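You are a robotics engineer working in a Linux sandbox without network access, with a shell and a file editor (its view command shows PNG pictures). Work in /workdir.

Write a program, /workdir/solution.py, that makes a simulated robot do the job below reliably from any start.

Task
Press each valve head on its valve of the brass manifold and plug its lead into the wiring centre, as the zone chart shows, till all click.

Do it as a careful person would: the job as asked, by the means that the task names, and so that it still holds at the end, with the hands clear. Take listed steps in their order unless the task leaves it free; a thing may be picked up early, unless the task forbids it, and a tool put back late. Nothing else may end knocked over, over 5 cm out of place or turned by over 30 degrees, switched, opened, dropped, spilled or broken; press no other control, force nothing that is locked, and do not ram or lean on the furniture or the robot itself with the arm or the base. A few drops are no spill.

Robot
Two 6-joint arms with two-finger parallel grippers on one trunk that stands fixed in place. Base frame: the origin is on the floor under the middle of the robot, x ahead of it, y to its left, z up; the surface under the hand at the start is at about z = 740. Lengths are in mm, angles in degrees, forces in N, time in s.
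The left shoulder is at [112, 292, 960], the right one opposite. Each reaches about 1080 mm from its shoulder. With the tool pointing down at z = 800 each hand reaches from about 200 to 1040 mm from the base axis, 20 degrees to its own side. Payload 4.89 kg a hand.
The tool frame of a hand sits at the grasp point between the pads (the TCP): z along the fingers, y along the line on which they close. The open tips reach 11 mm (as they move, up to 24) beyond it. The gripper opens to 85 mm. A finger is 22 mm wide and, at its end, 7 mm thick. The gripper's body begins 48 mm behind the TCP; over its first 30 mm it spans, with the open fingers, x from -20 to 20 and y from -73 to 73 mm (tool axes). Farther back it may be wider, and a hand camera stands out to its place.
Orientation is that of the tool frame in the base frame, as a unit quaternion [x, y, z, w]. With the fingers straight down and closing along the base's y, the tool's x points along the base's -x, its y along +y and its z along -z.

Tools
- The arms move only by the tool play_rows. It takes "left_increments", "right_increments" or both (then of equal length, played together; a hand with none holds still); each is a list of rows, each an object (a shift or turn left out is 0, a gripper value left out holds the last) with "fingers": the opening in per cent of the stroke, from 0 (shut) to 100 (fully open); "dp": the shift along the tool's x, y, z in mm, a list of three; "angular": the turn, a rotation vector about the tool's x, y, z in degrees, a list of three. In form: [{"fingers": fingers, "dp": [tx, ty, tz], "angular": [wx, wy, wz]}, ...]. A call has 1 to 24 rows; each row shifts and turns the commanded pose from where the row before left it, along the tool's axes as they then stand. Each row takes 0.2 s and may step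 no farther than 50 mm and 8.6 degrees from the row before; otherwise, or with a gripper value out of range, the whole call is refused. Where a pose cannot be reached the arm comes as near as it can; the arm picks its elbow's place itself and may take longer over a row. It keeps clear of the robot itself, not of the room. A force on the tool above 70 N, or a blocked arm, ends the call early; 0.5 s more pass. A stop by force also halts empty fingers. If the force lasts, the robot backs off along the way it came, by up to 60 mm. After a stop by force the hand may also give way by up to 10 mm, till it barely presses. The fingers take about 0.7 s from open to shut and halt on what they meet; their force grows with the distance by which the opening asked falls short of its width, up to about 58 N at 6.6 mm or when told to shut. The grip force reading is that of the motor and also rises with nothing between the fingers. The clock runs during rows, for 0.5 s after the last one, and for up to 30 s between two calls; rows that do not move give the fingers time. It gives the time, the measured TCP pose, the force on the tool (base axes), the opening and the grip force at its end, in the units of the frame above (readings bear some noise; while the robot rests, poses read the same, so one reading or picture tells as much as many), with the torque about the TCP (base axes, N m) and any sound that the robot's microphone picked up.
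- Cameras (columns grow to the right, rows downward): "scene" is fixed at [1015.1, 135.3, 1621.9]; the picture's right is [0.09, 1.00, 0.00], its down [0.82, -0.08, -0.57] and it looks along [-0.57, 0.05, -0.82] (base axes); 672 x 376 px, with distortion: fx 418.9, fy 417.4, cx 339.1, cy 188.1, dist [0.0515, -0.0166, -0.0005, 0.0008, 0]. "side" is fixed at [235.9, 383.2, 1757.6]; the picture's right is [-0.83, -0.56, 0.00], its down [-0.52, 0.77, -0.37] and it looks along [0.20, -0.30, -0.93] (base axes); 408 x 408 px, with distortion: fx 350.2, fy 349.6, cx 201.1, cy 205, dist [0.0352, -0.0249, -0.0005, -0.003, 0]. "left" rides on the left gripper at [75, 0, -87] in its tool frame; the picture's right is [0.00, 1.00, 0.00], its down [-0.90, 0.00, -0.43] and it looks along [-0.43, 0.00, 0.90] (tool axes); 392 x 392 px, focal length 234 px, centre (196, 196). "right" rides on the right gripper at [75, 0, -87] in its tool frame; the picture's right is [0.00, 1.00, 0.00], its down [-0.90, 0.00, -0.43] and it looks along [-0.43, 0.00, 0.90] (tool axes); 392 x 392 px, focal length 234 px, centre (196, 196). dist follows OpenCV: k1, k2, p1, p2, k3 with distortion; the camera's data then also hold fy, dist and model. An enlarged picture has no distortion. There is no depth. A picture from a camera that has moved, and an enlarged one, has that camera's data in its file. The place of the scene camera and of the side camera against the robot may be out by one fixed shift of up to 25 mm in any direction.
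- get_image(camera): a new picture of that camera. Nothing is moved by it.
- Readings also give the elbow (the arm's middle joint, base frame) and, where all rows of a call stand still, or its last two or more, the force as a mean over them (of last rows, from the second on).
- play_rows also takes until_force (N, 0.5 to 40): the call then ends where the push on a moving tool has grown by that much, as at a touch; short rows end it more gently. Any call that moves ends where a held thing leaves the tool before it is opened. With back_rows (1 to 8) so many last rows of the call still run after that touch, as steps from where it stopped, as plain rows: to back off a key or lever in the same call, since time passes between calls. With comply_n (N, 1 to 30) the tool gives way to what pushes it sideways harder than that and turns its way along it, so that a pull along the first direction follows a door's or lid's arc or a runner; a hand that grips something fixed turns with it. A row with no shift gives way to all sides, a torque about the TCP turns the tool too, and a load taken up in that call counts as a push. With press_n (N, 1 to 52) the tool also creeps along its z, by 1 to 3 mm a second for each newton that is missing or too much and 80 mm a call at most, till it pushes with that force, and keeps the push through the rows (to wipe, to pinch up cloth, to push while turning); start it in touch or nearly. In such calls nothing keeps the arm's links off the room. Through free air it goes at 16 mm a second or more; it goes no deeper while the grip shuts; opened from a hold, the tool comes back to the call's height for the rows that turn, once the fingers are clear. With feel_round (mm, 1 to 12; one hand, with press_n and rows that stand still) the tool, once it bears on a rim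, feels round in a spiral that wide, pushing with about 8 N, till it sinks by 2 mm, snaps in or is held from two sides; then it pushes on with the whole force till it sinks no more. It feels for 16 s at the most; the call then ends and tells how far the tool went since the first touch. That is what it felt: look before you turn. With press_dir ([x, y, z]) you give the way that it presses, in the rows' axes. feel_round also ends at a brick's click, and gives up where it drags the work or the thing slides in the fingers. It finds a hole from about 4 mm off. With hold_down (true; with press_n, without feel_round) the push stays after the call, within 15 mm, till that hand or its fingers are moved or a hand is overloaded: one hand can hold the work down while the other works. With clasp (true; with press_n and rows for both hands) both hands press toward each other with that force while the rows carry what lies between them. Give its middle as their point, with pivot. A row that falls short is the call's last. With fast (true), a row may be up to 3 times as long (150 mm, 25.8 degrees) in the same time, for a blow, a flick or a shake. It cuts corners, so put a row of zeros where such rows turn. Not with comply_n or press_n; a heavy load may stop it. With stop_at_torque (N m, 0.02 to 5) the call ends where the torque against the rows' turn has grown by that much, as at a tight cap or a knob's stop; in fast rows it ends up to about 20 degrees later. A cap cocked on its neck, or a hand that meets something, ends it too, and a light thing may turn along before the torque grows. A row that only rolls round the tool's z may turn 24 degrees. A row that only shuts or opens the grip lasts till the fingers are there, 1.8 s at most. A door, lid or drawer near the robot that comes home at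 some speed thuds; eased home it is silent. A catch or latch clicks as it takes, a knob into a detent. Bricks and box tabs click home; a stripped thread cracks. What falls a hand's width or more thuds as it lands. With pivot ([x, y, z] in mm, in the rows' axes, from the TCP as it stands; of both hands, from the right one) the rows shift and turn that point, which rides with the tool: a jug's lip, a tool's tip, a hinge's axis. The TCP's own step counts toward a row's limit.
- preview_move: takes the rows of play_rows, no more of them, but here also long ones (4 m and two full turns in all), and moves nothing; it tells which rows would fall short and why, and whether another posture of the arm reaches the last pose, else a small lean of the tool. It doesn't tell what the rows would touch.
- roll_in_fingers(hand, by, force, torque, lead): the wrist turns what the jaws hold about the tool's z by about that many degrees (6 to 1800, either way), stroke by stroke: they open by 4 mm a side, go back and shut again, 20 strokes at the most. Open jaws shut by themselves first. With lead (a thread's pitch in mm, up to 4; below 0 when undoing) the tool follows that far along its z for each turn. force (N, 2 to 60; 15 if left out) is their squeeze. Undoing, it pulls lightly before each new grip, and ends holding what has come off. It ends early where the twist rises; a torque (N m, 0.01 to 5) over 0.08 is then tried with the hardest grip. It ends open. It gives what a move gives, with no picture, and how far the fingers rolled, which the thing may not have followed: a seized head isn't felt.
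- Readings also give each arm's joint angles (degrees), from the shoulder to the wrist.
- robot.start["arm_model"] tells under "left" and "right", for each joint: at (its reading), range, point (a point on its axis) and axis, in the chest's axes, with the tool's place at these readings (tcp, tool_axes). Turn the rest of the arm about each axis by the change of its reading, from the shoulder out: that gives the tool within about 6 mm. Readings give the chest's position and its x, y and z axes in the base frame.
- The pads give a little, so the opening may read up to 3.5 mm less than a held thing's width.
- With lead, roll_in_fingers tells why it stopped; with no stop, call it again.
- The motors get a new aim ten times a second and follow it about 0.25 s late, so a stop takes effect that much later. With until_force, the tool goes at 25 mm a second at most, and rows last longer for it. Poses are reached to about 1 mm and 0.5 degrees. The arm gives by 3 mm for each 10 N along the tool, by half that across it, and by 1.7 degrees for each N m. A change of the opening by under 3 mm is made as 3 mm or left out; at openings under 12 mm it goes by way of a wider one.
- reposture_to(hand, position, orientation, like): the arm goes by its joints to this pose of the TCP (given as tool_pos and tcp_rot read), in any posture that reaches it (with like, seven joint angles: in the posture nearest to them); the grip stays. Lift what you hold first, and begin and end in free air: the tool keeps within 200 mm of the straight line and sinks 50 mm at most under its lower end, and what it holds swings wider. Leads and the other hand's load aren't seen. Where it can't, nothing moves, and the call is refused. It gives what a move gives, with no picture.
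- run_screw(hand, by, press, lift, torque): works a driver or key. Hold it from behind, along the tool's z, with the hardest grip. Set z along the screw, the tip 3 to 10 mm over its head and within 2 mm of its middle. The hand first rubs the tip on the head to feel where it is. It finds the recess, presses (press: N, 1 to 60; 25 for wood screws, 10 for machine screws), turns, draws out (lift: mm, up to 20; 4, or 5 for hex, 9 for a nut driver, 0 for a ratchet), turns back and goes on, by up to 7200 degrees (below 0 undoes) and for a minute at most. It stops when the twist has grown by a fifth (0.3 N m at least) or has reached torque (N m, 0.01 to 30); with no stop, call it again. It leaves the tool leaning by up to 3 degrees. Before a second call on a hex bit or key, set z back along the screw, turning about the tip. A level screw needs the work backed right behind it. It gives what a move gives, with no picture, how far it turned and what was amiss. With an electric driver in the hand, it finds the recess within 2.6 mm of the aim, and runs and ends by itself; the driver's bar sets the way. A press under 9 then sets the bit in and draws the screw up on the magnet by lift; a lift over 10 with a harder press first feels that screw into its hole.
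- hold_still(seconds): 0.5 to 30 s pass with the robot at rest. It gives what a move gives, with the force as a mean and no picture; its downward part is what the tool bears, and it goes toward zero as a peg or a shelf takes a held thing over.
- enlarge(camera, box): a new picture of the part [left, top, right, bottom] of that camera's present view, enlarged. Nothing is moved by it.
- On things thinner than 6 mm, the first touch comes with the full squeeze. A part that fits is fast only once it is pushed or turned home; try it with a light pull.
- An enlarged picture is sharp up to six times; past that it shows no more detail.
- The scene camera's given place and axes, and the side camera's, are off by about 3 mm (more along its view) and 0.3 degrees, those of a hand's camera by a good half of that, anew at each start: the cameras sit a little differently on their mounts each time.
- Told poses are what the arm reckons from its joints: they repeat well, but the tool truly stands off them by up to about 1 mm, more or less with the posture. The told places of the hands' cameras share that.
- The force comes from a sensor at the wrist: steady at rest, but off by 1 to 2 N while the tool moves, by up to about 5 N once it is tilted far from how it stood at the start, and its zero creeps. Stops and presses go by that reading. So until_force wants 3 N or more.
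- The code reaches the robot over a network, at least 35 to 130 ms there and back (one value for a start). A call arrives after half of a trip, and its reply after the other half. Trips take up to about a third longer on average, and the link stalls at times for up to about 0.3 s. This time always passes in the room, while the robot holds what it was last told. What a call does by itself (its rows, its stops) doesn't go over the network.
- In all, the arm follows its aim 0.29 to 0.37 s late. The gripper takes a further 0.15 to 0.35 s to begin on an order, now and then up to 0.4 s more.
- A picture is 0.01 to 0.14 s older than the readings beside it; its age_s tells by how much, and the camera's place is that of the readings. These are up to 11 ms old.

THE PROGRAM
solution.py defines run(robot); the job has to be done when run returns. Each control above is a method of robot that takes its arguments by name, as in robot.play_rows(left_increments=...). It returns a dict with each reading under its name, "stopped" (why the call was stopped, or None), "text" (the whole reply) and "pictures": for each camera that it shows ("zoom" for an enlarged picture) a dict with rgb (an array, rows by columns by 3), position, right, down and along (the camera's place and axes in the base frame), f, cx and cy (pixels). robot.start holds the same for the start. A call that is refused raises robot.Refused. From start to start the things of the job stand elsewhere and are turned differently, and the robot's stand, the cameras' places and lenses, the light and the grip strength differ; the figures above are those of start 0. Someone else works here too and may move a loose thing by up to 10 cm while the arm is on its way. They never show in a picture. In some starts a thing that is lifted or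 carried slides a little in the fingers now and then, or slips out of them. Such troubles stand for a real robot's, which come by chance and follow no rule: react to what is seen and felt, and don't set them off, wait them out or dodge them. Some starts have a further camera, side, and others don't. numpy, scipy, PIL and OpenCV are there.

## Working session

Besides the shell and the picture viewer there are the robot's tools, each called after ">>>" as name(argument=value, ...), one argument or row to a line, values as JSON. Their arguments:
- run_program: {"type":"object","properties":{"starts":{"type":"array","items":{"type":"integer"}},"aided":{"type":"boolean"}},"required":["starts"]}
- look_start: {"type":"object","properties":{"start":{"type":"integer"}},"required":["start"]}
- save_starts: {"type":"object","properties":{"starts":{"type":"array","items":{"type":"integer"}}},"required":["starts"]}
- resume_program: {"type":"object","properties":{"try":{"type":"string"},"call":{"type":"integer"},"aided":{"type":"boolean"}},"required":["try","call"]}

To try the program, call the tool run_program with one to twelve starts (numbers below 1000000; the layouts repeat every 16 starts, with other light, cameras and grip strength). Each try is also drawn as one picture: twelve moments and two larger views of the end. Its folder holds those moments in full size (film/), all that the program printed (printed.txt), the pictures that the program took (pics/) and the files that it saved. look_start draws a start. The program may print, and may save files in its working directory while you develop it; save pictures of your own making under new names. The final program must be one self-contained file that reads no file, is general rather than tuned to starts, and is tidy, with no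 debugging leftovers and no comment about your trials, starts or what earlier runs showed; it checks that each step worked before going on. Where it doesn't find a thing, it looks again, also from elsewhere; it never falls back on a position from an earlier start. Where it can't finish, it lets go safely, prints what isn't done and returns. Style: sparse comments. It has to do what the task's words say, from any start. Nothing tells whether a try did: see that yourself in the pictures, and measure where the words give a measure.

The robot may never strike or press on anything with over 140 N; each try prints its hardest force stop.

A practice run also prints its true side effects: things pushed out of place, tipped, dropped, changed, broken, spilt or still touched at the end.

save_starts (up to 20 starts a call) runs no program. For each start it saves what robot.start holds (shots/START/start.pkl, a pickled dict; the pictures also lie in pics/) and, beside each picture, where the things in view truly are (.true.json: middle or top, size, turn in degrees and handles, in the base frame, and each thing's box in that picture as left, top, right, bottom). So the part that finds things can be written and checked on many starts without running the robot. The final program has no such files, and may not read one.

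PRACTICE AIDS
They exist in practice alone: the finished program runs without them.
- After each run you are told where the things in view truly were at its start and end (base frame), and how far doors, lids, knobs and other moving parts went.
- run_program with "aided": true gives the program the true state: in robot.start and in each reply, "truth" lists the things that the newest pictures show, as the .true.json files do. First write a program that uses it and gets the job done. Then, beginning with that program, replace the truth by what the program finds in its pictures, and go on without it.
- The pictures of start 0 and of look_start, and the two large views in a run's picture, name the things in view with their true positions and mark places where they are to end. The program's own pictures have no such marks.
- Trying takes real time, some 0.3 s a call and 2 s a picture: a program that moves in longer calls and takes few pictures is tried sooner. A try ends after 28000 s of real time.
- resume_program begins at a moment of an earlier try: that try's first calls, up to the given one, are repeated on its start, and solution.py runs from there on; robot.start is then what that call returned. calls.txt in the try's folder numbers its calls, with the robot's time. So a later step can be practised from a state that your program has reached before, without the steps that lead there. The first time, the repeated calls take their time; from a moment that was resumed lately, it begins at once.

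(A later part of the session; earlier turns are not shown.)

```bash
cd /workdir && cat src/c_fixtures.py src/d_things.py
```

```text
# ---------------------------------------------------------------- manifold, wiring centre and chart

VALVES = np.outer((1.5 - np.arange(4)) * VALVE_PITCH, Y) + Z * (VALVE_TOP - TABLE)
SOCKETS = np.outer((1.5 - np.arange(4)) * SOCKET_PITCH, Y) + Z * (SOCKET_HEIGHT - TABLE)
BOX_DEPTH, BOX_HALF = 75.0, 120.0
CHART_HALF = np.array([150.0, 210.0])
CHART_TILT, CHART_MIDDLE = turn(Y, -60), TABLE + 139


def valve_shape(step, offsets=(np.zeros(3),)):
    disc = lathe('white', (VALVE_RADIUS - 2, 0), (0, 0), step) + lathe('white', (VALVE_RADIUS, -2), (VALVE_RADIUS - 2, 0), step)
    rim = lathe('not white', (VALVE_RADIUS + 10, -8), (VALVE_RADIUS + 3, -8), step, 0.7)
    return Shape(step, *(moved(disc + rim, offset) for offset in offsets))


def box_shape(step):
    top = BOX_TOP - TABLE
    return Shape(step, block('white', (0, -BOX_HALF, BOARD_TOP - TABLE), (BOX_DEPTH, BOX_HALF, top), step),
                 band('not white', BOX_DEPTH / 2 + 14, BOX_HALF + 6, 20, top / 2, step, 1.0, BOX_DEPTH / 2))


def chart_shape(step):
    face = level_grid((step / 2, step / 2), *CHART_HALF, step, 0.0)
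    return Shape(step, patches('white', face, Z, step ** 2), band('not white', *CHART_HALF, 2 * step, 0.0, step, 2.0))


def chart_corners(p, R):
    return p + box_corners((*-CHART_HALF, 0), (*CHART_HALF, 0)) @ R.T


def find_fixed(name, views, make, steps, middle, tilt=np.eye(3), claimed=()):
    """Searches the bench about middle for a large thing that roughly faces the robot; gives its place and axes."""
    evidence = Evidence(views, make(steps[0]), claimed=claimed)
    places = level_grid(middle, 280, 480, steps[0] * 1.2, middle[2]).reshape(-1, 3)
    best = []
    for yaw in range(-24, 25, 8):
        R = turn(Z, yaw) @ tilt
        scores = evidence.rate(places, np.broadcast_to(R, (len(places), 3, 3)))
        best.append(evidence.climb(places[np.argmax(scores)], R, [X, Y], [Z / 100], steps[0] / 2, 1))
    p, R, _ = max(best, key=lambda fit: fit[2])
    evidence = Evidence(views, make(steps[1]), claimed=claimed)
    p, R, _ = evidence.climb(p, R, [X, Y], [Z / 100], 2, 0.2)
    if evidence.match(p, R) < 0.35:
        raise Setback(f'the {name} is not to be seen')
    return p, R


def flatten(view, corner, across, down, size, scale):
    """A flat patch of the scene, seen square on: its brightness, and where that can be trusted."""
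    columns, rows = np.meshgrid(*(np.arange(0.5, extent * scale) / scale for extent in size))
    points = corner + columns[..., None] * across + rows[..., None] * down
    return view.sample(view.shades['value'], points), points


def ink(value, reach):
    """How much darker than the paper about it each pixel is, from 0 to 1."""
    paper = cv2.morphologyEx(cv2.GaussianBlur(value, (0, 0), 1), cv2.MORPH_CLOSE, np.ones((reach, reach), np.uint8))
    return np.clip(1 - value / np.maximum(paper, 0.05), 0, 1)


def marks(dark, least_height):
    """The boxes (left, top, right, bottom) of the letters in a strip, from left to right."""
    mask = (dark > 0.5 * np.percentile(dark, 99)).astype(np.uint8)
    boxes = [(x, y, x + w, y + h) for x, y, w, h, _ in cv2.connectedComponentsWithStats(mask)[2][1:]
             if h >= least_height and x > 0 and x + w < mask.shape[1]]
    return np.array(sorted(boxes)).reshape(-1, 4)


def cut_out(dark, boxes):
    """The writing in some boxes, brought to one size for comparing."""
    if not len(boxes):
        raise Setback('a piece of writing is not to be seen')
    (left, top), (right, bottom) = boxes[:, :2].min(axis=0), boxes[:, 2:].max(axis=0)
    word = cv2.resize(dark[top:bottom, left:right], (96, 32), interpolation=cv2.INTER_AREA)
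    word = cv2.GaussianBlur(word, (0, 0), 1.5)
    return unit((word - word.mean()).ravel())


def pair_up(first, second):
    """For each piece of writing in first, the index of the one in second that reads the same."""
    likeness = np.array(first) @ np.array(second).T
    orders = sorted(itertools.permutations(range(4)), key=lambda order: -likeness[range(4), order].sum())
    best, next_best = (likeness[range(4), order].sum() for order in orders[:2])
    if best < 2.0 or best - next_best < 0.25:
        raise Setback('the writing is not clear')
    return orders[0]


def read_chart(view, p, R):
    """The room word and the zone digit that the chart gives for each colour."""
    value, points = flatten(view, p + R @ [*CHART_HALF, 0], -R[:, 1], -R[:, 0], 2 * CHART_HALF[::-1], 2)
    dark, rows = ink(value, 25), {}
    for colour in COLOURS:
        dot = cv2.blur(view.sample(view.shades[colour], points)[:, :200], (41, 41))
        if dot.max() < 0.6:
            raise Setback('the chart is not to be seen')
        row = int(np.nonzero(dot > 0.8 * dot.max())[0].mean())
        strip = dark[max(row - 42, 0):row + 42]
        letters = marks(strip, 18)
        if len(letters) < 3:
            raise Setback('the chart is not to be seen')
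        words = np.split(letters, np.nonzero(letters[1:, 0] - letters[:-1, 2] > 24)[0] + 1)
        room = min(words, key=lambda word: abs(word[0, 0] + word[-1, 2] - strip.shape[1]))
        rows[colour] = cut_out(strip, room), cut_out(strip, letters[-1:])
    return rows


def read_label(view, valve, R):
    value, points = flatten(view, valve + R @ [-16, 31, -21], -R[:, 1], -Z, (62, 28), 4)
    paper = view.sample(view.shades['white'], points) * ramp(value, 0.55 * value.max(), 0.65 * value.max()) > 0.5
    paper = cv2.morphologyEx(paper.astype(np.uint8), cv2.MORPH_CLOSE, np.ones((21, 21), np.uint8))
    lead = view.sample(sum(view.shades[colour] for colour in COLOURS), points)
    dark = ink(value, 25) * cv2.erode(paper, np.ones((5, 5), np.uint8)) * (1 - np.minimum(lead, 1) * (value > 0.3))
    return cut_out(dark, marks(dark, 22))


def read_digit(view, socket, R):
    dark = ink(flatten(view, socket + R @ [0, 16, 34], -R[:, 1], -Z, (32, 26), 4)[0], 25)
    return cut_out(dark, marks(dark, 40))


def sight_socket(view, socket, R, slack):
    """The middle of the round hole near socket, or None."""
    value, points = flatten(view, socket + R @ [0, slack + 8, slack + 8], -R[:, 1], -Z, (2 * slack + 16,) * 2, 5)
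    dark = ink(value, 51)
    hole = (np.hypot(*np.mgrid[-27:28, -27:28]) < 17).astype(np.float32)
    _, likeness, _, (column, row) = cv2.minMaxLoc(cv2.matchTemplate(dark, hole, cv2.TM_CCOEFF_NORMED))
    patch = np.s_[row:row + 55, column:column + 55]
    if likeness < 0.65 or dark[patch].max() < 0.3:
        return None
    weights = ramp(dark[patch] / dark[patch].max(), 0.3, 0.6)
    middle = np.tensordot(weights, points[patch], 2) / weights.sum()
    return view.on_level(view.project(middle), SOCKET_HEIGHT)


def fit_row(spots, layout):
    """The place and axes of a fixture from the sighted spots, by index, of a row on it."""
    if len(spots) < 3:
        raise Setback('too little of a row is to be seen')
    seen, known = np.array(list(spots.values())), layout[list(spots)]
    R = turn(Z, bearing(((seen - seen.mean(axis=0)) * (known - known.mean(axis=0))[:, 1:2]).sum(axis=0)) - 90)
    p = at_height((seen - known @ R.T).mean(axis=0), TABLE)
    if np.abs(seen - p - known @ R.T).max() > 2.5:
        raise Setback('the row does not fit')
    return p, R


def find_edge(view, near):
    """The x at which the bench's front edge runs."""
    grid = level_grid((near[0], view.place[1]), 130, 200, 2.0, TABLE)
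    wooden = view.sample(view.shades['wood'], grid).mean(axis=1)
    steps = np.cumsum(0.4 - wooden)
    return grid[np.argmax(steps), 0, 0]


def persist(step):
    """Repeats a step from other viewpoints till it works."""
    for offset in VIEWPOINTS:
        try:
            return step(*offset)
        except Setback as setback:
            reason = setback
    raise reason


class Bench:
    """The fixed things on the bench, and the valve and the socket that belong to each colour."""

    def __init__(self, link):
        self.link = link
        self.manifold, self.box, self.chart, self.edge = persist(self.find_fixtures)
        self.tune(link.left, self.manifold[0])
        self.manifold = persist(self.measure_manifold)
        self.tune(link.right, self.box[0])
        self.box = persist(self.measure_box)
        self.valves, self.sockets = persist(self.read_assignment)
        self.lay_out()

    def find_fixtures(self, back, aside, up):
        views = self.link.scan([np.array([500.0, y, TABLE]) for y in (300, 80, -80, -300)], 2 * back, 480 + up, aside)
        ahead = self.link.scan([np.array([400.0, y, TABLE]) for y in (100, -100)], back, 430 + up, aside, lean=45)
        for arm in self.link.arms:
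            arm.white = white_point([view for view in views + ahead if view.arm is arm])
        chart = find_fixed('chart', ahead, chart_shape, (24, 10), (850, 0, CHART_MIDDLE), CHART_TILT)
        claimed, middle = [('white', chart_corners(*chart))], (650, 0, TABLE)
        manifold = find_fixed('manifold', views, lambda step: valve_shape(step, VALVES), (8, 3), middle, claimed=claimed)
        box = find_fixed('wiring centre', views, box_shape, (16, 5), middle, claimed=claimed)
        front = np.array([manifold[0][0] - 330, 0, TABLE])
        return manifold, box, chart, find_edge(self.link.scan([front + Y * 150], -40, 400 + up, aside, lean=-20)[0], front)

    def tune(self, arm, fixture):
        self.link.use(arm)
        middle = fixture - X * 170
        views = [arm.peer(middle, back, up, yaw=yaw)
                 for back, up, yaw in ((100, 270, 85), (190, 330, 0), (60, 200, 0), (-20, 290, 0), (100, 270, -85))]
        arm.camera_fix = calibrate(views, middle)

    def measure_manifold(self, back, aside, up):
        arm, (p, R), spots = self.link.use(self.link.left), self.manifold, {}
        for pair in ((0, 1), (2, 3)):
            middle = p + R @ VALVES[list(pair)].mean(axis=0)
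            view = arm.peer(middle, 20 + back / 2, 200 + up, aside / 2, span=150)
            evidence = Evidence([view], valve_shape(1.5), near=middle)
            for k in pair:
                spot = evidence.climb(p + R @ VALVES[k], R, [X, Y], [], 2, 0.1)[0]
                if evidence.match(spot, R) > 0.55:
                    spots[k] = spot
        return fit_row(spots, VALVES)

    def measure_box(self, back, aside, up):
        arm, (p, R), spots = self.link.use(self.link.right), self.box, {}
        for pair in ((0, 1), (2, 3)):
            view = arm.peer(p + R @ SOCKETS[list(pair)].mean(axis=0), 170 + back, 170 + up, aside, lean=15, span=130)
            sighted = {k: sight_socket(view, p + R @ SOCKETS[k], R, 8) for k in pair}
            spots.update({k: spot for k, spot in sighted.items() if spot is not None})
        return fit_row(spots, SOCKETS)

    def read_assignment(self, back, aside, up):
        arm, (p, R), digits = self.link.use(self.link.right), self.box, []
        sockets = p + SOCKETS @ R.T
        for pair in (sockets[:2], sockets[2:]):
            view = arm.peer(pair.mean(axis=0) + Z * 20, 190 + back, 130 + up, aside, lean=25, span=130)
            digits += [read_digit(view, socket, R) for socket in pair]

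        arm, (p, R), labels = self.link.use(self.link.left), self.manifold, []
        valves = p + VALVES @ R.T
        for pair in (valves[:2], valves[2:]):
            view = arm.peer(pair.mean(axis=0) - Z * 35, 200 + back, 130 + up, aside, lean=25, span=150)
            labels += [read_label(view, valve, R) for valve in pair]

        p, R = self.chart
        view = arm.peer(p, 430 + back, 290 + up, aside, yaw=bearing(-R[:, 2]), lean=50, span=480)
        p, R, _ = Evidence([view], chart_shape(6), near=p).climb(p, R, [X, Y], [Z / 100], 4, 0.3)
        rooms, zones = zip(*read_chart(view, p, R).values())
        return (dict(zip(COLOURS, valves[list(pair_up(rooms, labels))])),
                dict(zip(COLOURS, sockets[list(pair_up(zones, digits))])))

    def lay_out(self):
        """Works out what the fixed things hide in pictures, what room they take and what room they leave."""
        def part(pose, low, high):
            return pose[0] + box_corners(low, high) @ pose[1].T

        top = BOARD_TOP - TABLE
        bar = part(self.manifold, (-19, -152, top), (19, 152, 84))
        valves = part(self.manifold, (-20, -113, top), (20, 113, VALVE_TOP - TABLE))
        case = part(self.box, (0, -BOX_HALF, top), (BOX_DEPTH, BOX_HALF, BOX_TOP - TABLE))
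        self.claims = [('yellow', bar), ('white', bar), ('white', valves), ('white', case)]
        self.claims += [(colour, chart_corners(*self.chart)) for colour in (*COLOURS, 'white')]
        manifold = [bar, valves, part(self.manifold, (-66, -171, 0), (66, 171, top + 1)),
                    part(self.manifold, (-38, -122, 0), (0, 122, top + 8)), part(self.manifold, (0, -105, 0), (66, 105, 60))]
        self.obstacles = [obstacle(points, self.manifold[1][:, 0]) for points in manifold]
        self.obstacles += [obstacle(points, self.box[1][:, 0]) for points in (case, part(self.box, (-4, -146, 0), (80, 146, top + 1)))]
        for low in np.linspace(-CHART_HALF[0], CHART_HALF[0], 6)[:-1]:
            face = part(self.chart, (low - 25, -CHART_HALF[1] - 5, -60), (low + 60, CHART_HALF[1] + 5, 8))
            self.obstacles.append(obstacle(face, self.chart[1][:, 2]))
        self.obstacles.append(obstacle(box_corners((-100, -520, 0), (min(190, self.edge), 520, TABLE + 57))))
        self.middle = np.array([self.edge + 190, (self.manifold[0][1] + self.box[0][1]) / 2, TABLE])
        spots = level_grid(self.middle, 140, 400, 10.0, TABLE).reshape(-1, 3)
        self.spots = spots[spots[:, 0] < min(self.manifold[0][0], self.box[0][0]) - 70]

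    def home(self, kind, colour):
        """The pose of a fitted plug, or of a fitted head with its lead leaving toward the front and the sockets."""
        if kind == 'plug':
            inward = self.box[1][:, 0]
            return self.sockets[colour] - inward * PLUG_LENGTH / 2, frame(inward, Z)
        lead = -0.82 * self.manifold[1][:, 0] + 0.57 * unit(self.box[0] - self.manifold[0])
        return at_height(self.valves[colour], VALVE_SEAT + HEAD_LENGTH / 2), frame(Z, lead)
# ---------------------------------------------------------------- heads, plugs and leads

def stub_shape(step):
    """The sleeve and the first stretch of lead where they leave a head, along the head's x."""
    along_z = (lathe('white', (4, HEAD_RADIUS + 1), (4, HEAD_RADIUS + 9), step, 0.5)
               + lathe('own', (2.2, HEAD_RADIUS + 10), (2.2, HEAD_RADIUS + 17), step))
    R = turn(Y, 90)
    return Shape(step, [(label, points @ R.T + Z * STUB_LEVEL, normals @ R.T, areas)
                        for label, points, normals, areas in along_z])


def cup_shape(step):
    """A head that stands on its cap, of which hardly any colour shows."""
    low, high = -HEAD_LENGTH / 2, HEAD_LENGTH / 2
    return Shape(step, lathe('white', (0, low), (HEAD_RADIUS, low), step),
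                 lathe('white', (HEAD_RADIUS, low), (HEAD_RADIUS, high - CAP_LENGTH), step),
                 lathe('not white', (HEAD_RADIUS + 6, high), (HEAD_RADIUS + 14, high), step, 0.6))


def drum(radius, low, high):
    return np.array([radius * heading(angle) + Z * z for angle in range(0, 360, 20) for z in (low, high)])


class Thing:
    """A head (z toward its cap, x toward its lead) or a plug (z toward its pin) where it was seen."""

    def __init__(self, kind, colour, p, R, match=1.0):
        self.kind, self.colour, self.p, self.R, self.match = kind, colour, p, R, match

    @property
    def name(self):
        return f'{self.colour} {self.kind}'

    @property
    def axis(self):
        return self.R[:, 2]

    def placed(self, points):
        return self.p + points @ self.R.T

    def hull(self, margin=0.0):
        if self.kind == 'head':
            return self.placed(drum(HEAD_RADIUS + margin, -HEAD_LENGTH / 2 - margin, HEAD_LENGTH / 2 + margin))
        half = np.array([PLUG_WIDTH, PLUG_WIDTH, PLUG_LENGTH]) / 2 + margin
        return self.placed(box_corners(-half, half))

    def stub(self):
        return self.placed(np.mgrid[HEAD_RADIUS:HEAD_RADIUS + 12:2, -4:5:4, -4:5:4].reshape(3, -1).T + Z * STUB_LEVEL)

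    def obstacles(self):
        if self.kind == 'head':
            return [obstacle(self.hull(), self.axis, abs(self.axis[2])), obstacle(self.stub(), self.R[:, 0])]
        half = np.array([PLUG_WIDTH / 2, PLUG_WIDTH / 2, PLUG_LENGTH / 2 + PIN_LENGTH - 2])
        return [obstacle(self.placed(box_corners(-half, half)), self.axis)]

    def claims(self, margin=2.0):
        if self.kind == 'plug':
            return [(self.colour, self.hull(margin))]
        cap = drum(HEAD_RADIUS + margin, HEAD_LENGTH / 2 - CAP_LENGTH - margin, HEAD_LENGTH / 2 + margin)
        return [(self.colour, self.placed(cap)), ('white', self.hull(margin))]


def colour_spots(views, colour, grid, size, claimed, count):
    """The places in a stack of level grids at which the views best agree on a patch of the colour."""
    total, weight = 0.0, 0.3
    flat = grid.reshape(-1, grid.shape[2], 3)
    for view in views:
        free = view.shades[colour] * view.clear * (1 - view.outline([part for c, part in claimed if c == colour]))
        blur = size * view.f / np.linalg.norm(view.place - grid.mean(axis=(0, 1, 2)))
        total = total + np.sqrt(view.sample(cv2.GaussianBlur(free.astype(np.float32), (0, 0), blur), flat))
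        weight = weight + view.sample(view.clear, flat)
    score, points, spots = (total / weight).ravel(), grid.reshape(-1, 3), []
    while len(spots) < count and score.max() > 0.3:
        spots.append(points[np.argmax(score)])
        score[np.linalg.norm((points - spots[-1]) * [1, 1, 0.5], axis=1) < 4 * size] = 0
    return spots


def resting_poses(kind, spot, level):
    """Ways in which a thing with its coloured part near spot can rest on a level surface."""
    lying = [frame(heading(yaw), Z) for yaw in range(0, 360, 15)]
    if kind == 'plug':
        poses, step = [(Z * PLUG_WIDTH / 2, R) for R in lying], 4.0
    else:
        poses, step = [(Z * HEAD_RADIUS - R[:, 2] * (HEAD_LENGTH - CAP_LENGTH) / 2, R) for R in lying], 6.0
        poses += [(Z * HEAD_LENGTH / 2, frame(up, X)) for up in (Z, -Z)]
    about = level_grid(spot, 2 * step, 2 * step, step * 0.99, level).reshape(-1, 1, 3)
    places = about + np.array([p for p, _ in poses])
    return places.reshape(-1, 3), np.tile([R for _, R in poses], (len(about), 1, 1))


def find_exit(views, head, near, claimed):
    """Turns a head's x to where its lead leaves it; gives the share of the views that show the lead there."""
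    turns = head.R @ Rotation.from_rotvec(np.outer(range(0, 360, 5), Z), degrees=True).as_matrix()
    evidence = Evidence(views, stub_shape(1.5), head.colour, near, claimed + head.claims(1))
    head.R = turns[np.argmax(evidence.rate(np.tile(head.p, (len(turns), 1)), turns))]
    start = head.placed(box_corners((HEAD_RADIUS + 11, -1, STUB_LEVEL - 1), (HEAD_RADIUS + 13, 1, STUB_LEVEL + 2)))
    return np.mean([view.sample(view.shades[head.colour], start[None]).max() for view in views])


def find_thing(views, kind, colour, middle, half, claimed, near=None):
    """Searches the bench about middle for a head or plug by its colour; None if it is not there."""
    size, lever = (7.0, 26.0) if kind == 'head' else (4.0, 16.0)
    grid = np.array([level_grid(middle, *half, 5.0, z) for z in TABLE + np.array([8, 22, 36, 50, 70, 90, 112, 135])])
    coarse, fine = (Evidence(views, shape, colour, near, claimed) for shape in SHAPES[kind])
    fits = []
    for spot in colour_spots(views, colour, grid, size, claimed, 4):
        for level in {TABLE, BOARD_TOP, max(BOARD_TOP, spot[2] - size * 2.5), max(TABLE, spot[2] - size * 6)}:
            places, turns = resting_poses(kind, spot, level)
            best = np.argmax(coarse.rate(places, turns))
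            fits.append(coarse.climb(places[best], turns[best], [X, Y], [Z / lever], 2, 1))
    if not fits:
        return None
    p, R, _ = max(fits, key=lambda fit: fit[2])
    p, R, resting = fine.climb(p, R, [X, Y], [Z / lever], 1, 0.1)
    spins = R.T[:2] / lever if kind == 'head' else R.T / lever
    p_free, R_free, free = fine.climb(*coarse.climb(p, R, np.eye(3), spins, 2, 1)[:2], np.eye(3), spins, 1, 0.1)
    apart = np.linalg.norm(p_free - p) > 2.5 or R[:, 2] @ R_free[:, 2] < 0.997 or angle_between(R, R_free) > 15
    if p[2] > TABLE + 30 or (apart and free > resting * (1.06 if near is None else 1.015)):
        p, R = p_free, R_free
    thing = Thing(kind, colour, p, R, min(fine.match(p, R), fine.match(p, R, ['own'])))
    if thing.match < 0.25:
        return None
    if kind == 'head':
        find_exit(views, thing, near, claimed)
    return thing


def find_upturned(views, colour, middle, half, claimed, near=None):
    """Searches for a head that stands on its cap, by its white body and the colour of its lead."""
    coarse, fine = (Evidence(views, cup_shape(step), colour, near, claimed) for step in (7.0, 2.5))
    places, R = level_grid(middle, *half, 7.0, TABLE + HEAD_LENGTH / 2).reshape(-1, 3), frame(-Z, X)
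    scores = coarse.rate(places, np.broadcast_to(R, (len(places), 3, 3)))
    for _ in range(3):
        p = fine.climb(places[np.argmax(scores)], R, [X, Y], [], 2, 0.1)[0]
        head = Thing('head', colour, p, R, fine.match(p, R))
        if head.match > 0.55 and find_exit(views, head, near, claimed) > 0.2:
            return head
        scores[np.linalg.norm(places - p, axis=1) < 35] = -np.inf
    return None


def leads_about(views, middle, claimed):
    """The places near middle at which the views agree on a lead."""
    grid = np.concatenate([level_grid(middle, 70, 70, 2.0, z) for z in np.arange(TABLE + 2, middle[2] + 50, 2.0)])
    found = np.zeros(grid.shape[:2], bool)
    for colour in COLOURS:
        agree, seen = True, 0
        for view in views:
            lead = view.shades[colour] * view.clear * (1 - view.outline([part for c, part in claimed if c == colour]))
            hidden = np.maximum(1 - view.clear, view.outline([part for _, part in claimed]))
            shown = view.sample(lead, grid) > 0.5
            agree, seen = agree & (shown | (view.sample(hidden, grid, 1.0) > 0.5)), seen + shown
        found |= agree & (seen >= 2)
    return grid[found]


def leads_from_above(views, middle):
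    """By colour, the places on the bench that leads lie on or pass over."""
    grid = level_grid(middle, 200, 520, 3.0, TABLE + 3)
    steep = [np.linalg.norm((grid - view.place)[..., :2], axis=-1) < 270 for view in views]
    return {colour: grid[np.any([(view.sample(view.shades[colour] * view.clear, grid) > 0.4) & near
                                 for view, near in zip(views, steep)], axis=0)] for colour in COLOURS}


def cover(views, thing):
    """The share of a thing that other colours' leads hide from the steepest view."""
    view = min(views, key=lambda view: np.linalg.norm((view.place - thing.p)[:2]))
    inside = view.outline([thing.hull(-1)])
    return float((inside * sum(view.shades[c] for c in COLOURS if c != thing.colour)).sum() / max(inside.sum(), 1))
```

```bash
cd /workdir && cat src/e_plan.py src/f_job.py
```

```text
# ---------------------------------------------------------------- planning

Plan = namedtuple('Plan', 'cost arm thing grasp opening width purpose goal')
ROBOT = [obstacle(np.array([x, y, 0]) + drum(radius, 0, top), rounding=1.0) for x, y, radius, top in
         ((0, 0, 45, 1800), (60, 420, 75, 1030), (60, -420, 75, 1030), (140, 335, 65, 1030), (140, -335, 65, 1030))]


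def gripper_spheres(opening):
    """The gripper and its wrist as spheres (x, y, z, radius) in the tool frame."""
    tip, half = finger_reach(opening), opening / 2
    finger = [(x, half + y, tip - z, 0) for x in (-11, 0, 11) for y, z in ((0, 0), (7, 0), (13, 4), (13, 18), (13, 34))]
    finger += [(x, half + y, tip - z, 5) for x in (-17, 0, 17) for y, z in ((4, 47), (17, 47), (31, 48), (31, 70))]
    body = [(0, 0, -68, 26), (82, 0, -100, 27), (55, 0, -105, 24), (-42, 0, -103, 30)]
    body += [(0, 0, z, 46) for z in (-110, -150, -190)] + [(0, 0, -242, 62)]
    return np.array(finger + [(x, -y, z, r) for x, y, z, r in finger] + body, float)


def head_grasps(head):
    """Grasps as (TCP, axes, width, what they allow, cost)."""
    axis = head.axis
    top = Z if abs(axis[2]) < 0.8 else X
    for spin in range(0, 360, 15):
        out = turn(axis, spin) @ frame(axis, top)[:, 0]
        yield head.p + axis * 19, frame(-axis, out), 2 * HEAD_RADIUS, ('fit', 'stand'), 0
        for side in (1, -1):
            R = frame(-out, side * cross(axis, out))
            yield head.p + out * 5, R, HEAD_LENGTH, ('lay',), 15
            for pitch, offset in itertools.product((30, 40, 50, 60, 70, 90, 110, 135), (9, 14, 3)):
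                z = -turn(cross(axis, out), pitch) @ axis
                grip = head.p + axis * (offset if pitch <= 90 else 9 - offset)
                cost = abs(pitch - 52) / 4 + abs(offset - 9) / 2 if pitch <= 70 else abs(offset - 9) / 2
                yield (grip - z * 11, frame(z, side * cross(cross(axis, out), z)), 2 * HEAD_RADIUS,
                       ('stand', 'lay') if pitch <= 70 else ('lay',), cost)


def plug_grasps(plug):
    for out in (plug.R[:, 0], plug.R[:, 1], -plug.R[:, 0], -plug.R[:, 1]):
        for lean, side, depth in itertools.product((12, 20, 30, 42, 0, -15, -30, -45), (1, -1), (5.5, 2.5)):
            z = turn(cross(plug.axis, out), lean) @ -out
            sine, cosine = abs(np.sin(np.radians(lean))), np.cos(np.radians(lean))
            beyond = (depth - 11 * sine) / cosine
            p = plug.p - plug.axis * (1.5 if lean > 0 else 0) - z * (finger_reach(PLUG_WIDTH) - beyond)
            yield (p, frame(z, side * cross(cross(plug.axis, out), z)), PLUG_WIDTH,
                   ('fit', 'lay') if lean > 0 else ('lay',), abs(lean - 12) / 3 + (5.5 - depth) + 8 * (side > 0))


class Planner:
    """Chooses grasps and places for one thing that keep the hand clear of all else on the bench."""

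    def __init__(self, bench, thing, others, leads, tried):
        self.bench, self.thing, self.tried = bench, thing, tried
        self.obstacles = bench.obstacles + sum((other.obstacles() for other in others), [])
        own = leads[thing.colour]
        self.leads = np.vstack([own[np.linalg.norm(own - thing.p, axis=1) > 70], np.zeros(3),
                                *(leads[colour] for colour in COLOURS if colour != thing.colour)])

    def hand_costs(self, poses, opening, least=1.5):
        """How near the gripper comes to things in each pose, as a cost; infinite where it would touch."""
        spheres = gripper_spheres(opening)
        places, turns = (np.array(part) for part in zip(*poses))
        points = places[:, None] + spheres[:, :3] @ turns.transpose(0, 2, 1)
        gap = clearance(points, spheres[:, 3], self.obstacles)
        free = (gap > least) & ((points[..., 2] - spheres[:, 3]).min(axis=1) > TABLE + 1.5)
        return np.where(free, 30 * ramp(gap, 9, 1.5) ** 2 + 4 * ramp(gap, 30, 9), np.inf)

    def arm_cost(self, arm, p, R):
        """How awkward a pose is for an arm, there and at the height that it travels at."""
        cost = 0.0
        for place in (p, at_height(p, max(p[2], TRAVEL_HEIGHT))):
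            solved = arm.chain.joints(place, R)
            if solved is None or arm.chain.slack(solved[0]) < 3:
                return np.inf
            elbow, *wrist = solved[1]
            links = np.array([*wrist, (2 * wrist[0] + elbow) / 3, (wrist[0] + 2 * elbow) / 3])
            hand = place + np.array([[0, 0, -60], [0, 0, -150], [0, 0, -242], [70, 0, -100]]) @ R.T
            gap = min(clearance(links[None], 65, self.obstacles)[0], links[:, 2].min() - 80 - TABLE,
                      clearance(np.vstack([links[:3], hand])[None], 70, ROBOT)[0])
            if gap < 0:
                return np.inf
            cost = max(cost, 20 * ramp(arm.chain.slack(solved[0]), 22, 3) + 15 * ramp(gap, 30, 0))
        return cost

    def viewpoints(self, arm):
        """Three ways to look at the thing from close by that the arm can take."""
        def cost(back, yaw):
            pose = looking_at(self.thing.p, back, 255, yaw=yaw)
            return self.hand_costs([pose], STROKE)[0] + self.arm_cost(arm, *pose)

        slanting = {yaw: cost(125, yaw) + abs(yaw) / 10 for yaw in range(-165, 180, 30)}
        first = min(slanting, key=lambda yaw: slanting[yaw] + slanting[wrap(yaw + 90)])
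        if not np.isfinite(slanting[first] + slanting[wrap(first + 90)]):
            raise Setback(f'there is no room to look at the {self.thing.name}')
        return [(125, 255, 0, first), (0, 255, 0, first + 45), (125, 255, 0, first + 90)]

    def grasps(self, leads):
        """The grasps for which there is room, cheapest first."""
        thing, found = self.thing, []
        options = [grasp for grasp in (head_grasps if thing.kind == 'head' else plug_grasps)(thing) if grasp[1][2, 2] < -0.45]
        leads = np.vstack([leads, thing.stub()]) if thing.kind == 'head' else leads
        for width, (gap, extra) in itertools.product({grasp[2] for grasp in options}, ((9, 0), (4.5, 6))):
            batch, opening = [grasp for grasp in options if grasp[2] == width], width + 2 * gap
            costs = np.max([self.hand_costs([(p - R[:, 2] * back, R) for p, R, *_ in batch], span)
                            for back, span in ((0, width), (0, opening), (HOVER / 2, opening), (HOVER, opening))], axis=0)
            for (p, R, _, purposes, cost), crowding in zip(batch, costs):
                if np.isfinite(crowding):
                    x, y, z = np.abs((leads - p) @ R + [0, 0, 20]).T
                    in_way = (x < 13) & (y > width / 2 - 6) & (y < opening / 2 + 14) & (z < finger_reach(width) + 20)
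                    pinched = in_way & (y < opening / 2 + 3)
                    failures = sum(np.linalg.norm(p - q) < 12 and angle_between(R, S) < 14 for q, S in self.tried)
                    cost += crowding + extra + 60 * ramp(pinched.sum(), 0, 25) + 15 * ramp(in_way.sum(), 0, 40)
                    found.append((cost + 40 * abs(R[2, 1]) + 25 * failures, (p, R), opening, width, purposes))
        return sorted(found, key=lambda grasp: grasp[0])

    def homes(self):
        """The poses in which the thing can be fitted, with their costs."""
        p, R = self.bench.home(self.thing.kind, self.thing.colour)
        if self.thing.kind == 'plug':
            return [((p, R @ turn(Z, roll)), 0) for roll in (0, 90, 180, 270)]
        return [((p, R @ turn(Z, spin)), abs(spin) / 3) for spin in (0, 15, -15, 25, -30)]

    def places(self, hold, upright):
        """Poses on a bare part of the bench, with their costs."""
        thing, spots, axis = self.thing, self.bench.spots, hold[1][:, 2]
        up = axis if upright else unit(axis * axis[2] - Z)
        level = frame(up, Y if abs(up[1]) < 0.7 else X).T @ hold[1]
        height = HEAD_LENGTH / 2 if upright else HEAD_RADIUS if thing.kind == 'head' else PLUG_WIDTH / 2
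        costs = (45 * ramp(cKDTree(self.leads).query(spots)[0], 32, 18)
                 + 80 * ramp(clearance(spots[:, None], 0, self.obstacles), 80, 30) ** 2
                 + np.linalg.norm((spots - thing.p)[:, :2], axis=1) / 12
                 + np.linalg.norm((spots - self.bench.home(thing.kind, thing.colour)[0])[:, :2], axis=1) / 25
                 + 30 * ramp(spots[:, 0] - self.bench.edge, 130, 50))
        found = []
        for _ in range(8):
            best = np.argmin(costs)
            for yaw in range(0, 360, 20):
                R = turn(Z, yaw) @ level
                swing = abs(bearing(R[:, 2])) if thing.kind == 'plug' else angle_between(R, thing.R)
                found.append(((spots[best] + Z * height, R), costs[best] + swing / 6))
            costs[np.linalg.norm(spots - spots[best], axis=1) < 45] = np.inf
        return found

    def best_goal(self, arm, grasp, width, purpose):
        hold = within(grasp, (self.thing.p, self.thing.R))
        goals = self.homes() if purpose == 'fit' else self.places(hold, purpose == 'stand')
        poses = [holding(hold, goal) for goal, _ in goals]
        costs = np.array([cost for _, cost in goals]) + np.max(
            [self.hand_costs([(p - R[:, 2] * back, R) for p, R in poses], width + RELEASE, least=0.5)
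             for back in (0, HOVER)], axis=0)
        roll = arm.chain.joints(*grasp)[0][5]
        best = (np.inf, None)
        for k in np.argsort(costs)[:40]:
            if costs[k] < best[0]:
                cost = costs[k] + self.arm_cost(arm, *poses[k])
                if cost < best[0]:
                    cost += 40 * ramp(abs(arm.chain.joints(*poses[k])[0][5] - roll), 140, 300)
                    best = min(best, (cost, goals[k][0]), key=lambda option: option[0])
        return best

    def plan(self, arms, leads=np.zeros((0, 3))):
        """The best way to fit the thing, or else to bring it into a pose from which it can be fitted."""
        grasps, plans = self.grasps(leads), []
        for purpose, detour in (('fit', 0), ('stand', 70), ('lay', 170 if self.thing.kind == 'head' else 70)):
            for arm in arms:
                if plans and min(plan.cost for plan in plans) < detour:
                    break
                usable = ((cost + self.arm_cost(arm, *grasp), grasp, opening, width)
                          for cost, grasp, opening, width, purposes in grasps if purpose in purposes)
                usable = sorted(itertools.islice((option for option in usable if np.isfinite(option[0])), 40),
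                                key=lambda option: option[0])
                for cost, grasp, opening, width in usable[:24 if purpose == 'fit' else 6]:
                    further, goal = self.best_goal(arm, grasp, width, purpose)
                    if goal is not None:
                        plans.append(Plan(detour + cost + further, arm, self.thing, grasp, opening, width, purpose, goal))
        if not plans:
            raise Setback(f'there is no room to grasp the {self.thing.name}')
        return min(plans, key=lambda plan: plan.cost)

    def way(self, arm, hold, width, goal, lowest=0):
        """The lowest clear way for the held thing from where the arm is to a tool pose: up, across and down."""
        (p0, R0), (p1, R1) = arm.aim, goal
        radius = 36 if self.thing.kind == 'head' else 26
        for height in (40, 65, 90, 120, 150, 190, 240):
            z = max(TABLE + 30 + height, p0[2], p1[2])
            ends = (at_height(p0, z), R0), (at_height(p1, z), R1)
            poses = arm.chain.route(*ends, step=12)
            if height >= lowest and poses:
                held = np.array([p + R @ hold[0] for p, R in poses])
                gaps = clearance(held[:, None], radius, self.obstacles)
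                if gaps.min() > min(8, gaps[-1] - 1) and self.hand_costs(poses, width, least=8).max() < np.inf:
                    return [*ends, goal]
        raise Setback(f'there is no clear way for the {self.thing.name}')
# ---------------------------------------------------------------- handling

class Errand:
    """Carries out one plan: grasps the thing, carries it, and fits it or sets it down."""

    def __init__(self, plan, planner, claimed, failures):
        self.plan, self.planner, self.claimed, self.failures = plan, planner, claimed, failures
        self.arm, self.thing, self.hold = plan.arm, plan.thing, None

    def run(self):
        """Gives the thing as it is left."""
        try:
            self.pick()
            if self.plan.purpose == 'fit':
                self.fit()
            else:
                self.set_down(self.plan.goal)
        except Setback:
            self.back_out()
            raise
        return Thing(self.thing.kind, self.thing.colour, *self.plan.goal)

    def sight(self, p, R, shifts, spins):
        """Where a picture from the hand shows the thing that is expected at a pose, and how well."""
        self.arm.play([{}])
        view = self.arm.look(p, 120 if self.thing.kind == 'head' else 85)
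        for shape, stride in zip(SHAPES[self.thing.kind], (3, 1)):
            evidence = Evidence([view], shape, self.thing.colour, p, self.claimed)
            p, R, _ = evidence.climb(p, R, shifts, spins, stride, stride / 8)
        return p, R, evidence.match(p, R)

    def pick(self):
        arm, thing, (p, R) = self.arm, self.thing, self.plan.grasp
        arm.travel(p - R[:, 2] * HOVER, R, opening=self.plan.opening)
        seen, axes, match = self.sight(thing.p, thing.R, [X, Y], [Z / 25])
        if match < 0.2 or np.linalg.norm(seen - thing.p) > 4 or axes[:, 2] @ thing.axis < 0.99:
            raise Setback(f'the {thing.name} is no longer where it was')
        arm.move((p, R), step=5, until_force=6)
        if np.linalg.norm(arm.pose[0] - p) > 2.5:
            raise Setback(f'something is in the way of the {thing.name}')
        arm.grip(0)
        if not self.gripping():
            raise Setback(f'the fingers did not close cleanly on the {thing.name}')
        self.hold = within(arm.pose, (thing.p, thing.R))[0] * [1, 0, 1], R.T @ thing.R

    def gripping(self):
        return abs(self.arm.width - self.plan.width + 0.3) < 2.2

    def check_hold(self):
        """Looks whether the thing has slid in the fingers, and takes that into account."""
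        if not self.gripping():
            raise Setback(f'the {self.thing.name} slipped')
        place, axes = self.arm.pose
        p, R = place + axes @ self.hold[0], axes @ self.hold[1]
        seen, turned, match = self.sight(p, R, [axes[:, 0], axes[:, 2]], [axes[:, 1] / 22])
        if match < 0.2:
            raise Setback(f'the {self.thing.name} sits askew in the fingers')
        if np.linalg.norm(seen - p) > 1.8 or angle_between(R, turned) > 4:
            self.hold = within(self.arm.pose, (seen, turned))

    def pose_for(self, thing_pose, offset):
        p, R = holding(self.hold, thing_pose)
        return p + offset, R

    def carry(self, goal):
        arm = self.arm
        for pose in self.planner.way(arm, self.hold, self.plan.width, goal, 50 * min(self.failures, 4)):
            if np.linalg.norm(pose[0] - arm.aim[0]) > 1 or angle_between(pose[1], arm.aim[1]) > 1:
                # The force reading drifts as the tool tilts, so only a level carry can be guarded closely.
                guard = 11 if pose[1][:, 2] @ arm.aim[1][:, 2] > 0.9 else 20
                if arm.move(pose, step=20, until_force=guard):
                    raise Setback(f'the {self.thing.name} ' + ('is held back' if self.gripping() else 'slipped'))
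        if np.linalg.norm(arm.pose[0] - goal[0]) > 5:
            raise Setback('the arm fell short')

    def set_down(self, thing_pose):
        self.carry(self.pose_for(thing_pose, Z * 30))
        self.check_hold()
        self.check_room(self.pose_for(thing_pose, 0))
        self.arm.reach(self.pose_for(thing_pose, Z * 30))
        self.arm.move(self.pose_for(thing_pose, -Z * 5), step=3, until_force=4)
        self.let_go()

    def check_room(self, pose):
        if self.planner.hand_costs([pose], self.plan.width, least=-1)[0] == np.inf:
            raise Setback(f'the {self.thing.name} has slid too far in the fingers')

    def let_go(self):
        arm, self.hold = self.arm, None
        arm.grip(max(arm.width, self.plan.width) + RELEASE)
        arm.move((arm.aim[0] - arm.aim[1][:, 2] * HOVER, arm.aim[1]), step=20, until_force=12)

    def fit(self):
        arm, home = self.arm, self.plan.goal
        if self.thing.kind == 'head':
            way, travel = -Z, VALVE_TOP - VALVE_SEAT
            staging = Z * (travel + 14) - self.planner.bench.manifold[1][:, 0] * 75
        else:
            way, travel = home[1][:, 2], PIN_LENGTH
            staging = -way * (travel + 22)
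        if np.linalg.norm(self.thing.p - home[0]) < travel + 3:
            if self.press(self.pose_for(home, 0)[0], way):
                return self.ease_off(way)
        else:
            self.carry(self.pose_for(home, staging))
        for feeling in (False, True, True):
            self.check_hold()
            self.check_room(self.pose_for(home, 0))
            if arm.move(self.pose_for(home, -way * (travel + 14)), step=20, until_force=11):
                raise Setback(f'the {self.thing.name} is held back')
            for gap in (7, 3.5):
                arm.move(self.pose_for(home, -way * (travel + gap)), step=3, until_force=6)
            if feeling:
                heard = len(arm.link.sounds)
                arm.play([{}] * 3, press_n=35, feel_round=7, press_dir=(arm.pose[1].T @ way).tolist())
                arm.aim = arm.pose
                if arm.link.clicked(heard):
                    return self.ease_off(way)
            if self.press(self.pose_for(home, 0)[0], way):
                return self.ease_off(way)
            arm.move((arm.pose[0] - way * (travel + 14), arm.aim[1]), step=8)
        raise Setback(f'the {self.thing.name} does not go home')

    def press(self, home, way):
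        """Pushes on in small steps; true once the thing has clicked, false if it only bears on the rim."""
        arm = self.arm
        heard, rest, touch = len(arm.link.sounds), arm.force, None
        for _ in range(30):
            push, short = (rest - arm.force) @ way, (home - arm.pose[0]) @ way
            if arm.link.clicked(heard):
                return True
            if push > 55 or short < -7 or not self.gripping():
                return abs(short) < 2.5 and push > 55
            if touch is None and push > 5:
                touch = push, short
            if push > 20 and short > 4 and touch[1] - short < 0.06 * (push - touch[0]):
                return False
            arm.shift(way * 1.8, loaded=True)
        return False

    def ease_off(self, way):
        p, R = self.arm.pose
        self.arm.move((p + way * 1.5, R), loaded=True)
        self.let_go()

    def back_out(self):
        """After a setback, leaves the thing on the bench and the hand above it."""
        arm = self.arm
        if self.hold is not None and arm.width > self.plan.width - 6:
            p, R = self.plan.grasp
            try:
                self.carry((p + Z * 30, R))
            except Setback:
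                pass
            arm.move((at_height(arm.aim[0], p[2] - 6), arm.aim[1]), step=5, until_force=5)
        self.let_go()


class Job:
    def __init__(self, link):
        self.link, self.bench = link, Bench(link)
        self.things, self.leads, self.covered, self.fitted = {}, {}, {}, set()
        self.failures, self.tried = Counter(), []

    def claims(self, without=None):
        return self.bench.claims + sum((thing.claims() for key, thing in self.things.items() if key != without), [])

    def find(self, views, key, middle, half, near=None):
        claimed = self.claims(key)
        thing = find_thing(views, *key, middle, half, claimed, near)
        if thing is None and key[0] == 'head':
            return find_upturned(views, key[1], middle, half, claimed, near)
        return thing

    def survey(self, back=0, aside=0, up=0):
        """Finds the things that are not fitted yet."""
        middle = self.bench.middle
        views = self.link.scan([middle + Y * (y + aside) for y in (330, 110, -110, -330)], 20 + back, 440 + up, lean=-10)
        self.things = {key: self.things[key] for key in self.fitted}
        for kind, second_look in itertools.product(('head', 'plug'), (False, True)):
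            for key in [(kind, colour) for colour in COLOURS if (kind, colour) not in self.things]:
                thing = (self.find(views, key, middle, (230, 620)) if second_look and kind == 'head' else
                         None if second_look else find_thing(views, *key, middle, (230, 620), self.claims()))
                if thing is not None:
                    self.things[key], self.covered[key] = thing, cover(views, thing)
        self.leads = leads_from_above(views, middle)

    def planner(self, key):
        others = [thing for other, thing in self.things.items() if other != key]
        return Planner(self.bench, self.things[key], others, self.leads, self.tried)

    def install(self, key):
        for _ in range(4):
            planner, near = self.planner(key), self.things[key].p
            arm = self.link.use(planner.plan(self.link.arms).arm)
            views = [arm.peer(near, *viewpoint, span=170) for viewpoint in planner.viewpoints(arm)]
            thing = self.find(views, key, near, (70, 70), near)
            if thing is None:
                raise Setback(f'the {key[1]} {key[0]} is not where it was')
            self.things[key] = thing
            planner = self.planner(key)
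            plan = planner.plan([arm], leads_about(views, thing.p, self.claims()))
            self.tried.append(plan.grasp)
            self.things[key] = Errand(plan, planner, self.claims(key), self.failures[key]).run()
            if plan.purpose == 'fit':
                return self.fitted.add(key)
        raise Setback(f'the {key[1]} {key[0]} does not come to rest as it should')

    def pending(self):
        """What can be done next: heads first, and a plug only once its head is on."""
        heads, plugs = ([(kind, colour) for colour in COLOURS if (kind, colour) not in self.fitted
                         and self.failures[kind, colour] < 8] for kind in ('head', 'plug'))
        return heads or [key for key in plugs if ('head', key[1]) in self.fitted]

    def turn_of(self, key):
        """Things under other leads wait; heads near the edge and plugs for the nearer sockets go first."""
        if key[0] == 'head':
            order = min(self.things[key].p[0] - self.bench.edge, 200)
        else:
            order = np.linalg.norm(self.bench.sockets[key[1]] - self.bench.manifold[0])
        return order + 1500 * self.covered[key] + 60 * self.failures[key]

    def inspect(self):
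        """Looks at all that was fitted, and takes off the list what is not in its place."""
        for kind, arm, (p, R) in (('plug', self.link.right, self.bench.box), ('head', self.link.left, self.bench.manifold)):
            keys = [key for key in self.fitted if key[0] == kind]
            if keys:
                middle = np.mean([self.things[key].p for key in keys], axis=0)
                views = [self.link.use(arm).peer(middle, 140, 230, aside, lean=8, span=300) for aside in (-50, 50)]
                for key in keys:
                    thing = self.things[key]
                    evidence = Evidence(views, SHAPES[kind][1], key[1], thing.p, self.claims(key))
                    seen = evidence.climb(thing.p, thing.R, [thing.axis], [], 2, 0.2)[0]
                    if (seen - thing.p) @ thing.axis * (1 if kind == 'head' else -1) > 4 or evidence.match(seen, thing.R, ['own']) < 0.15:
                        self.fitted.remove(key)
                        self.failures[key] += 1

    def work(self):
        misses = 0
        for _ in range(60):
            try:
                if not self.pending():
                    self.inspect()
                    if not self.pending():
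                        return
                self.survey(*VIEWPOINTS[misses % len(VIEWPOINTS)])
                seen = [key for key in self.pending() if key in self.things]
                if not seen:
                    misses += 1
                    self.failures.update(self.pending())
                    continue
                key = min(seen, key=self.turn_of)
                try:
                    self.install(key)
                except Setback as setback:
                    self.failures[key] += 1
                    print('Trying again:', setback)
            except Setback:
                misses += 1


def run(robot):
    link, left_to_do = Link(robot), 'all of it'
    try:
        job = Job(link)
        job.work()
        left_to_do = ', '.join(f'the {colour} {kind}' for kind in ('head', 'plug') for colour in COLOURS
                               if (kind, colour) not in job.fitted)
    except (Setback, robot.Refused) as setback:
        print('Giving up:', setback)
    for arm in link.arms:
        try:
            arm.park()
        except (Setback, robot.Refused):
            print(f'The {arm.side} arm could not be parked.')
    print(f'Not done: {left_to_do}.' if left_to_do else 'All heads and plugs have clicked home.')
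```

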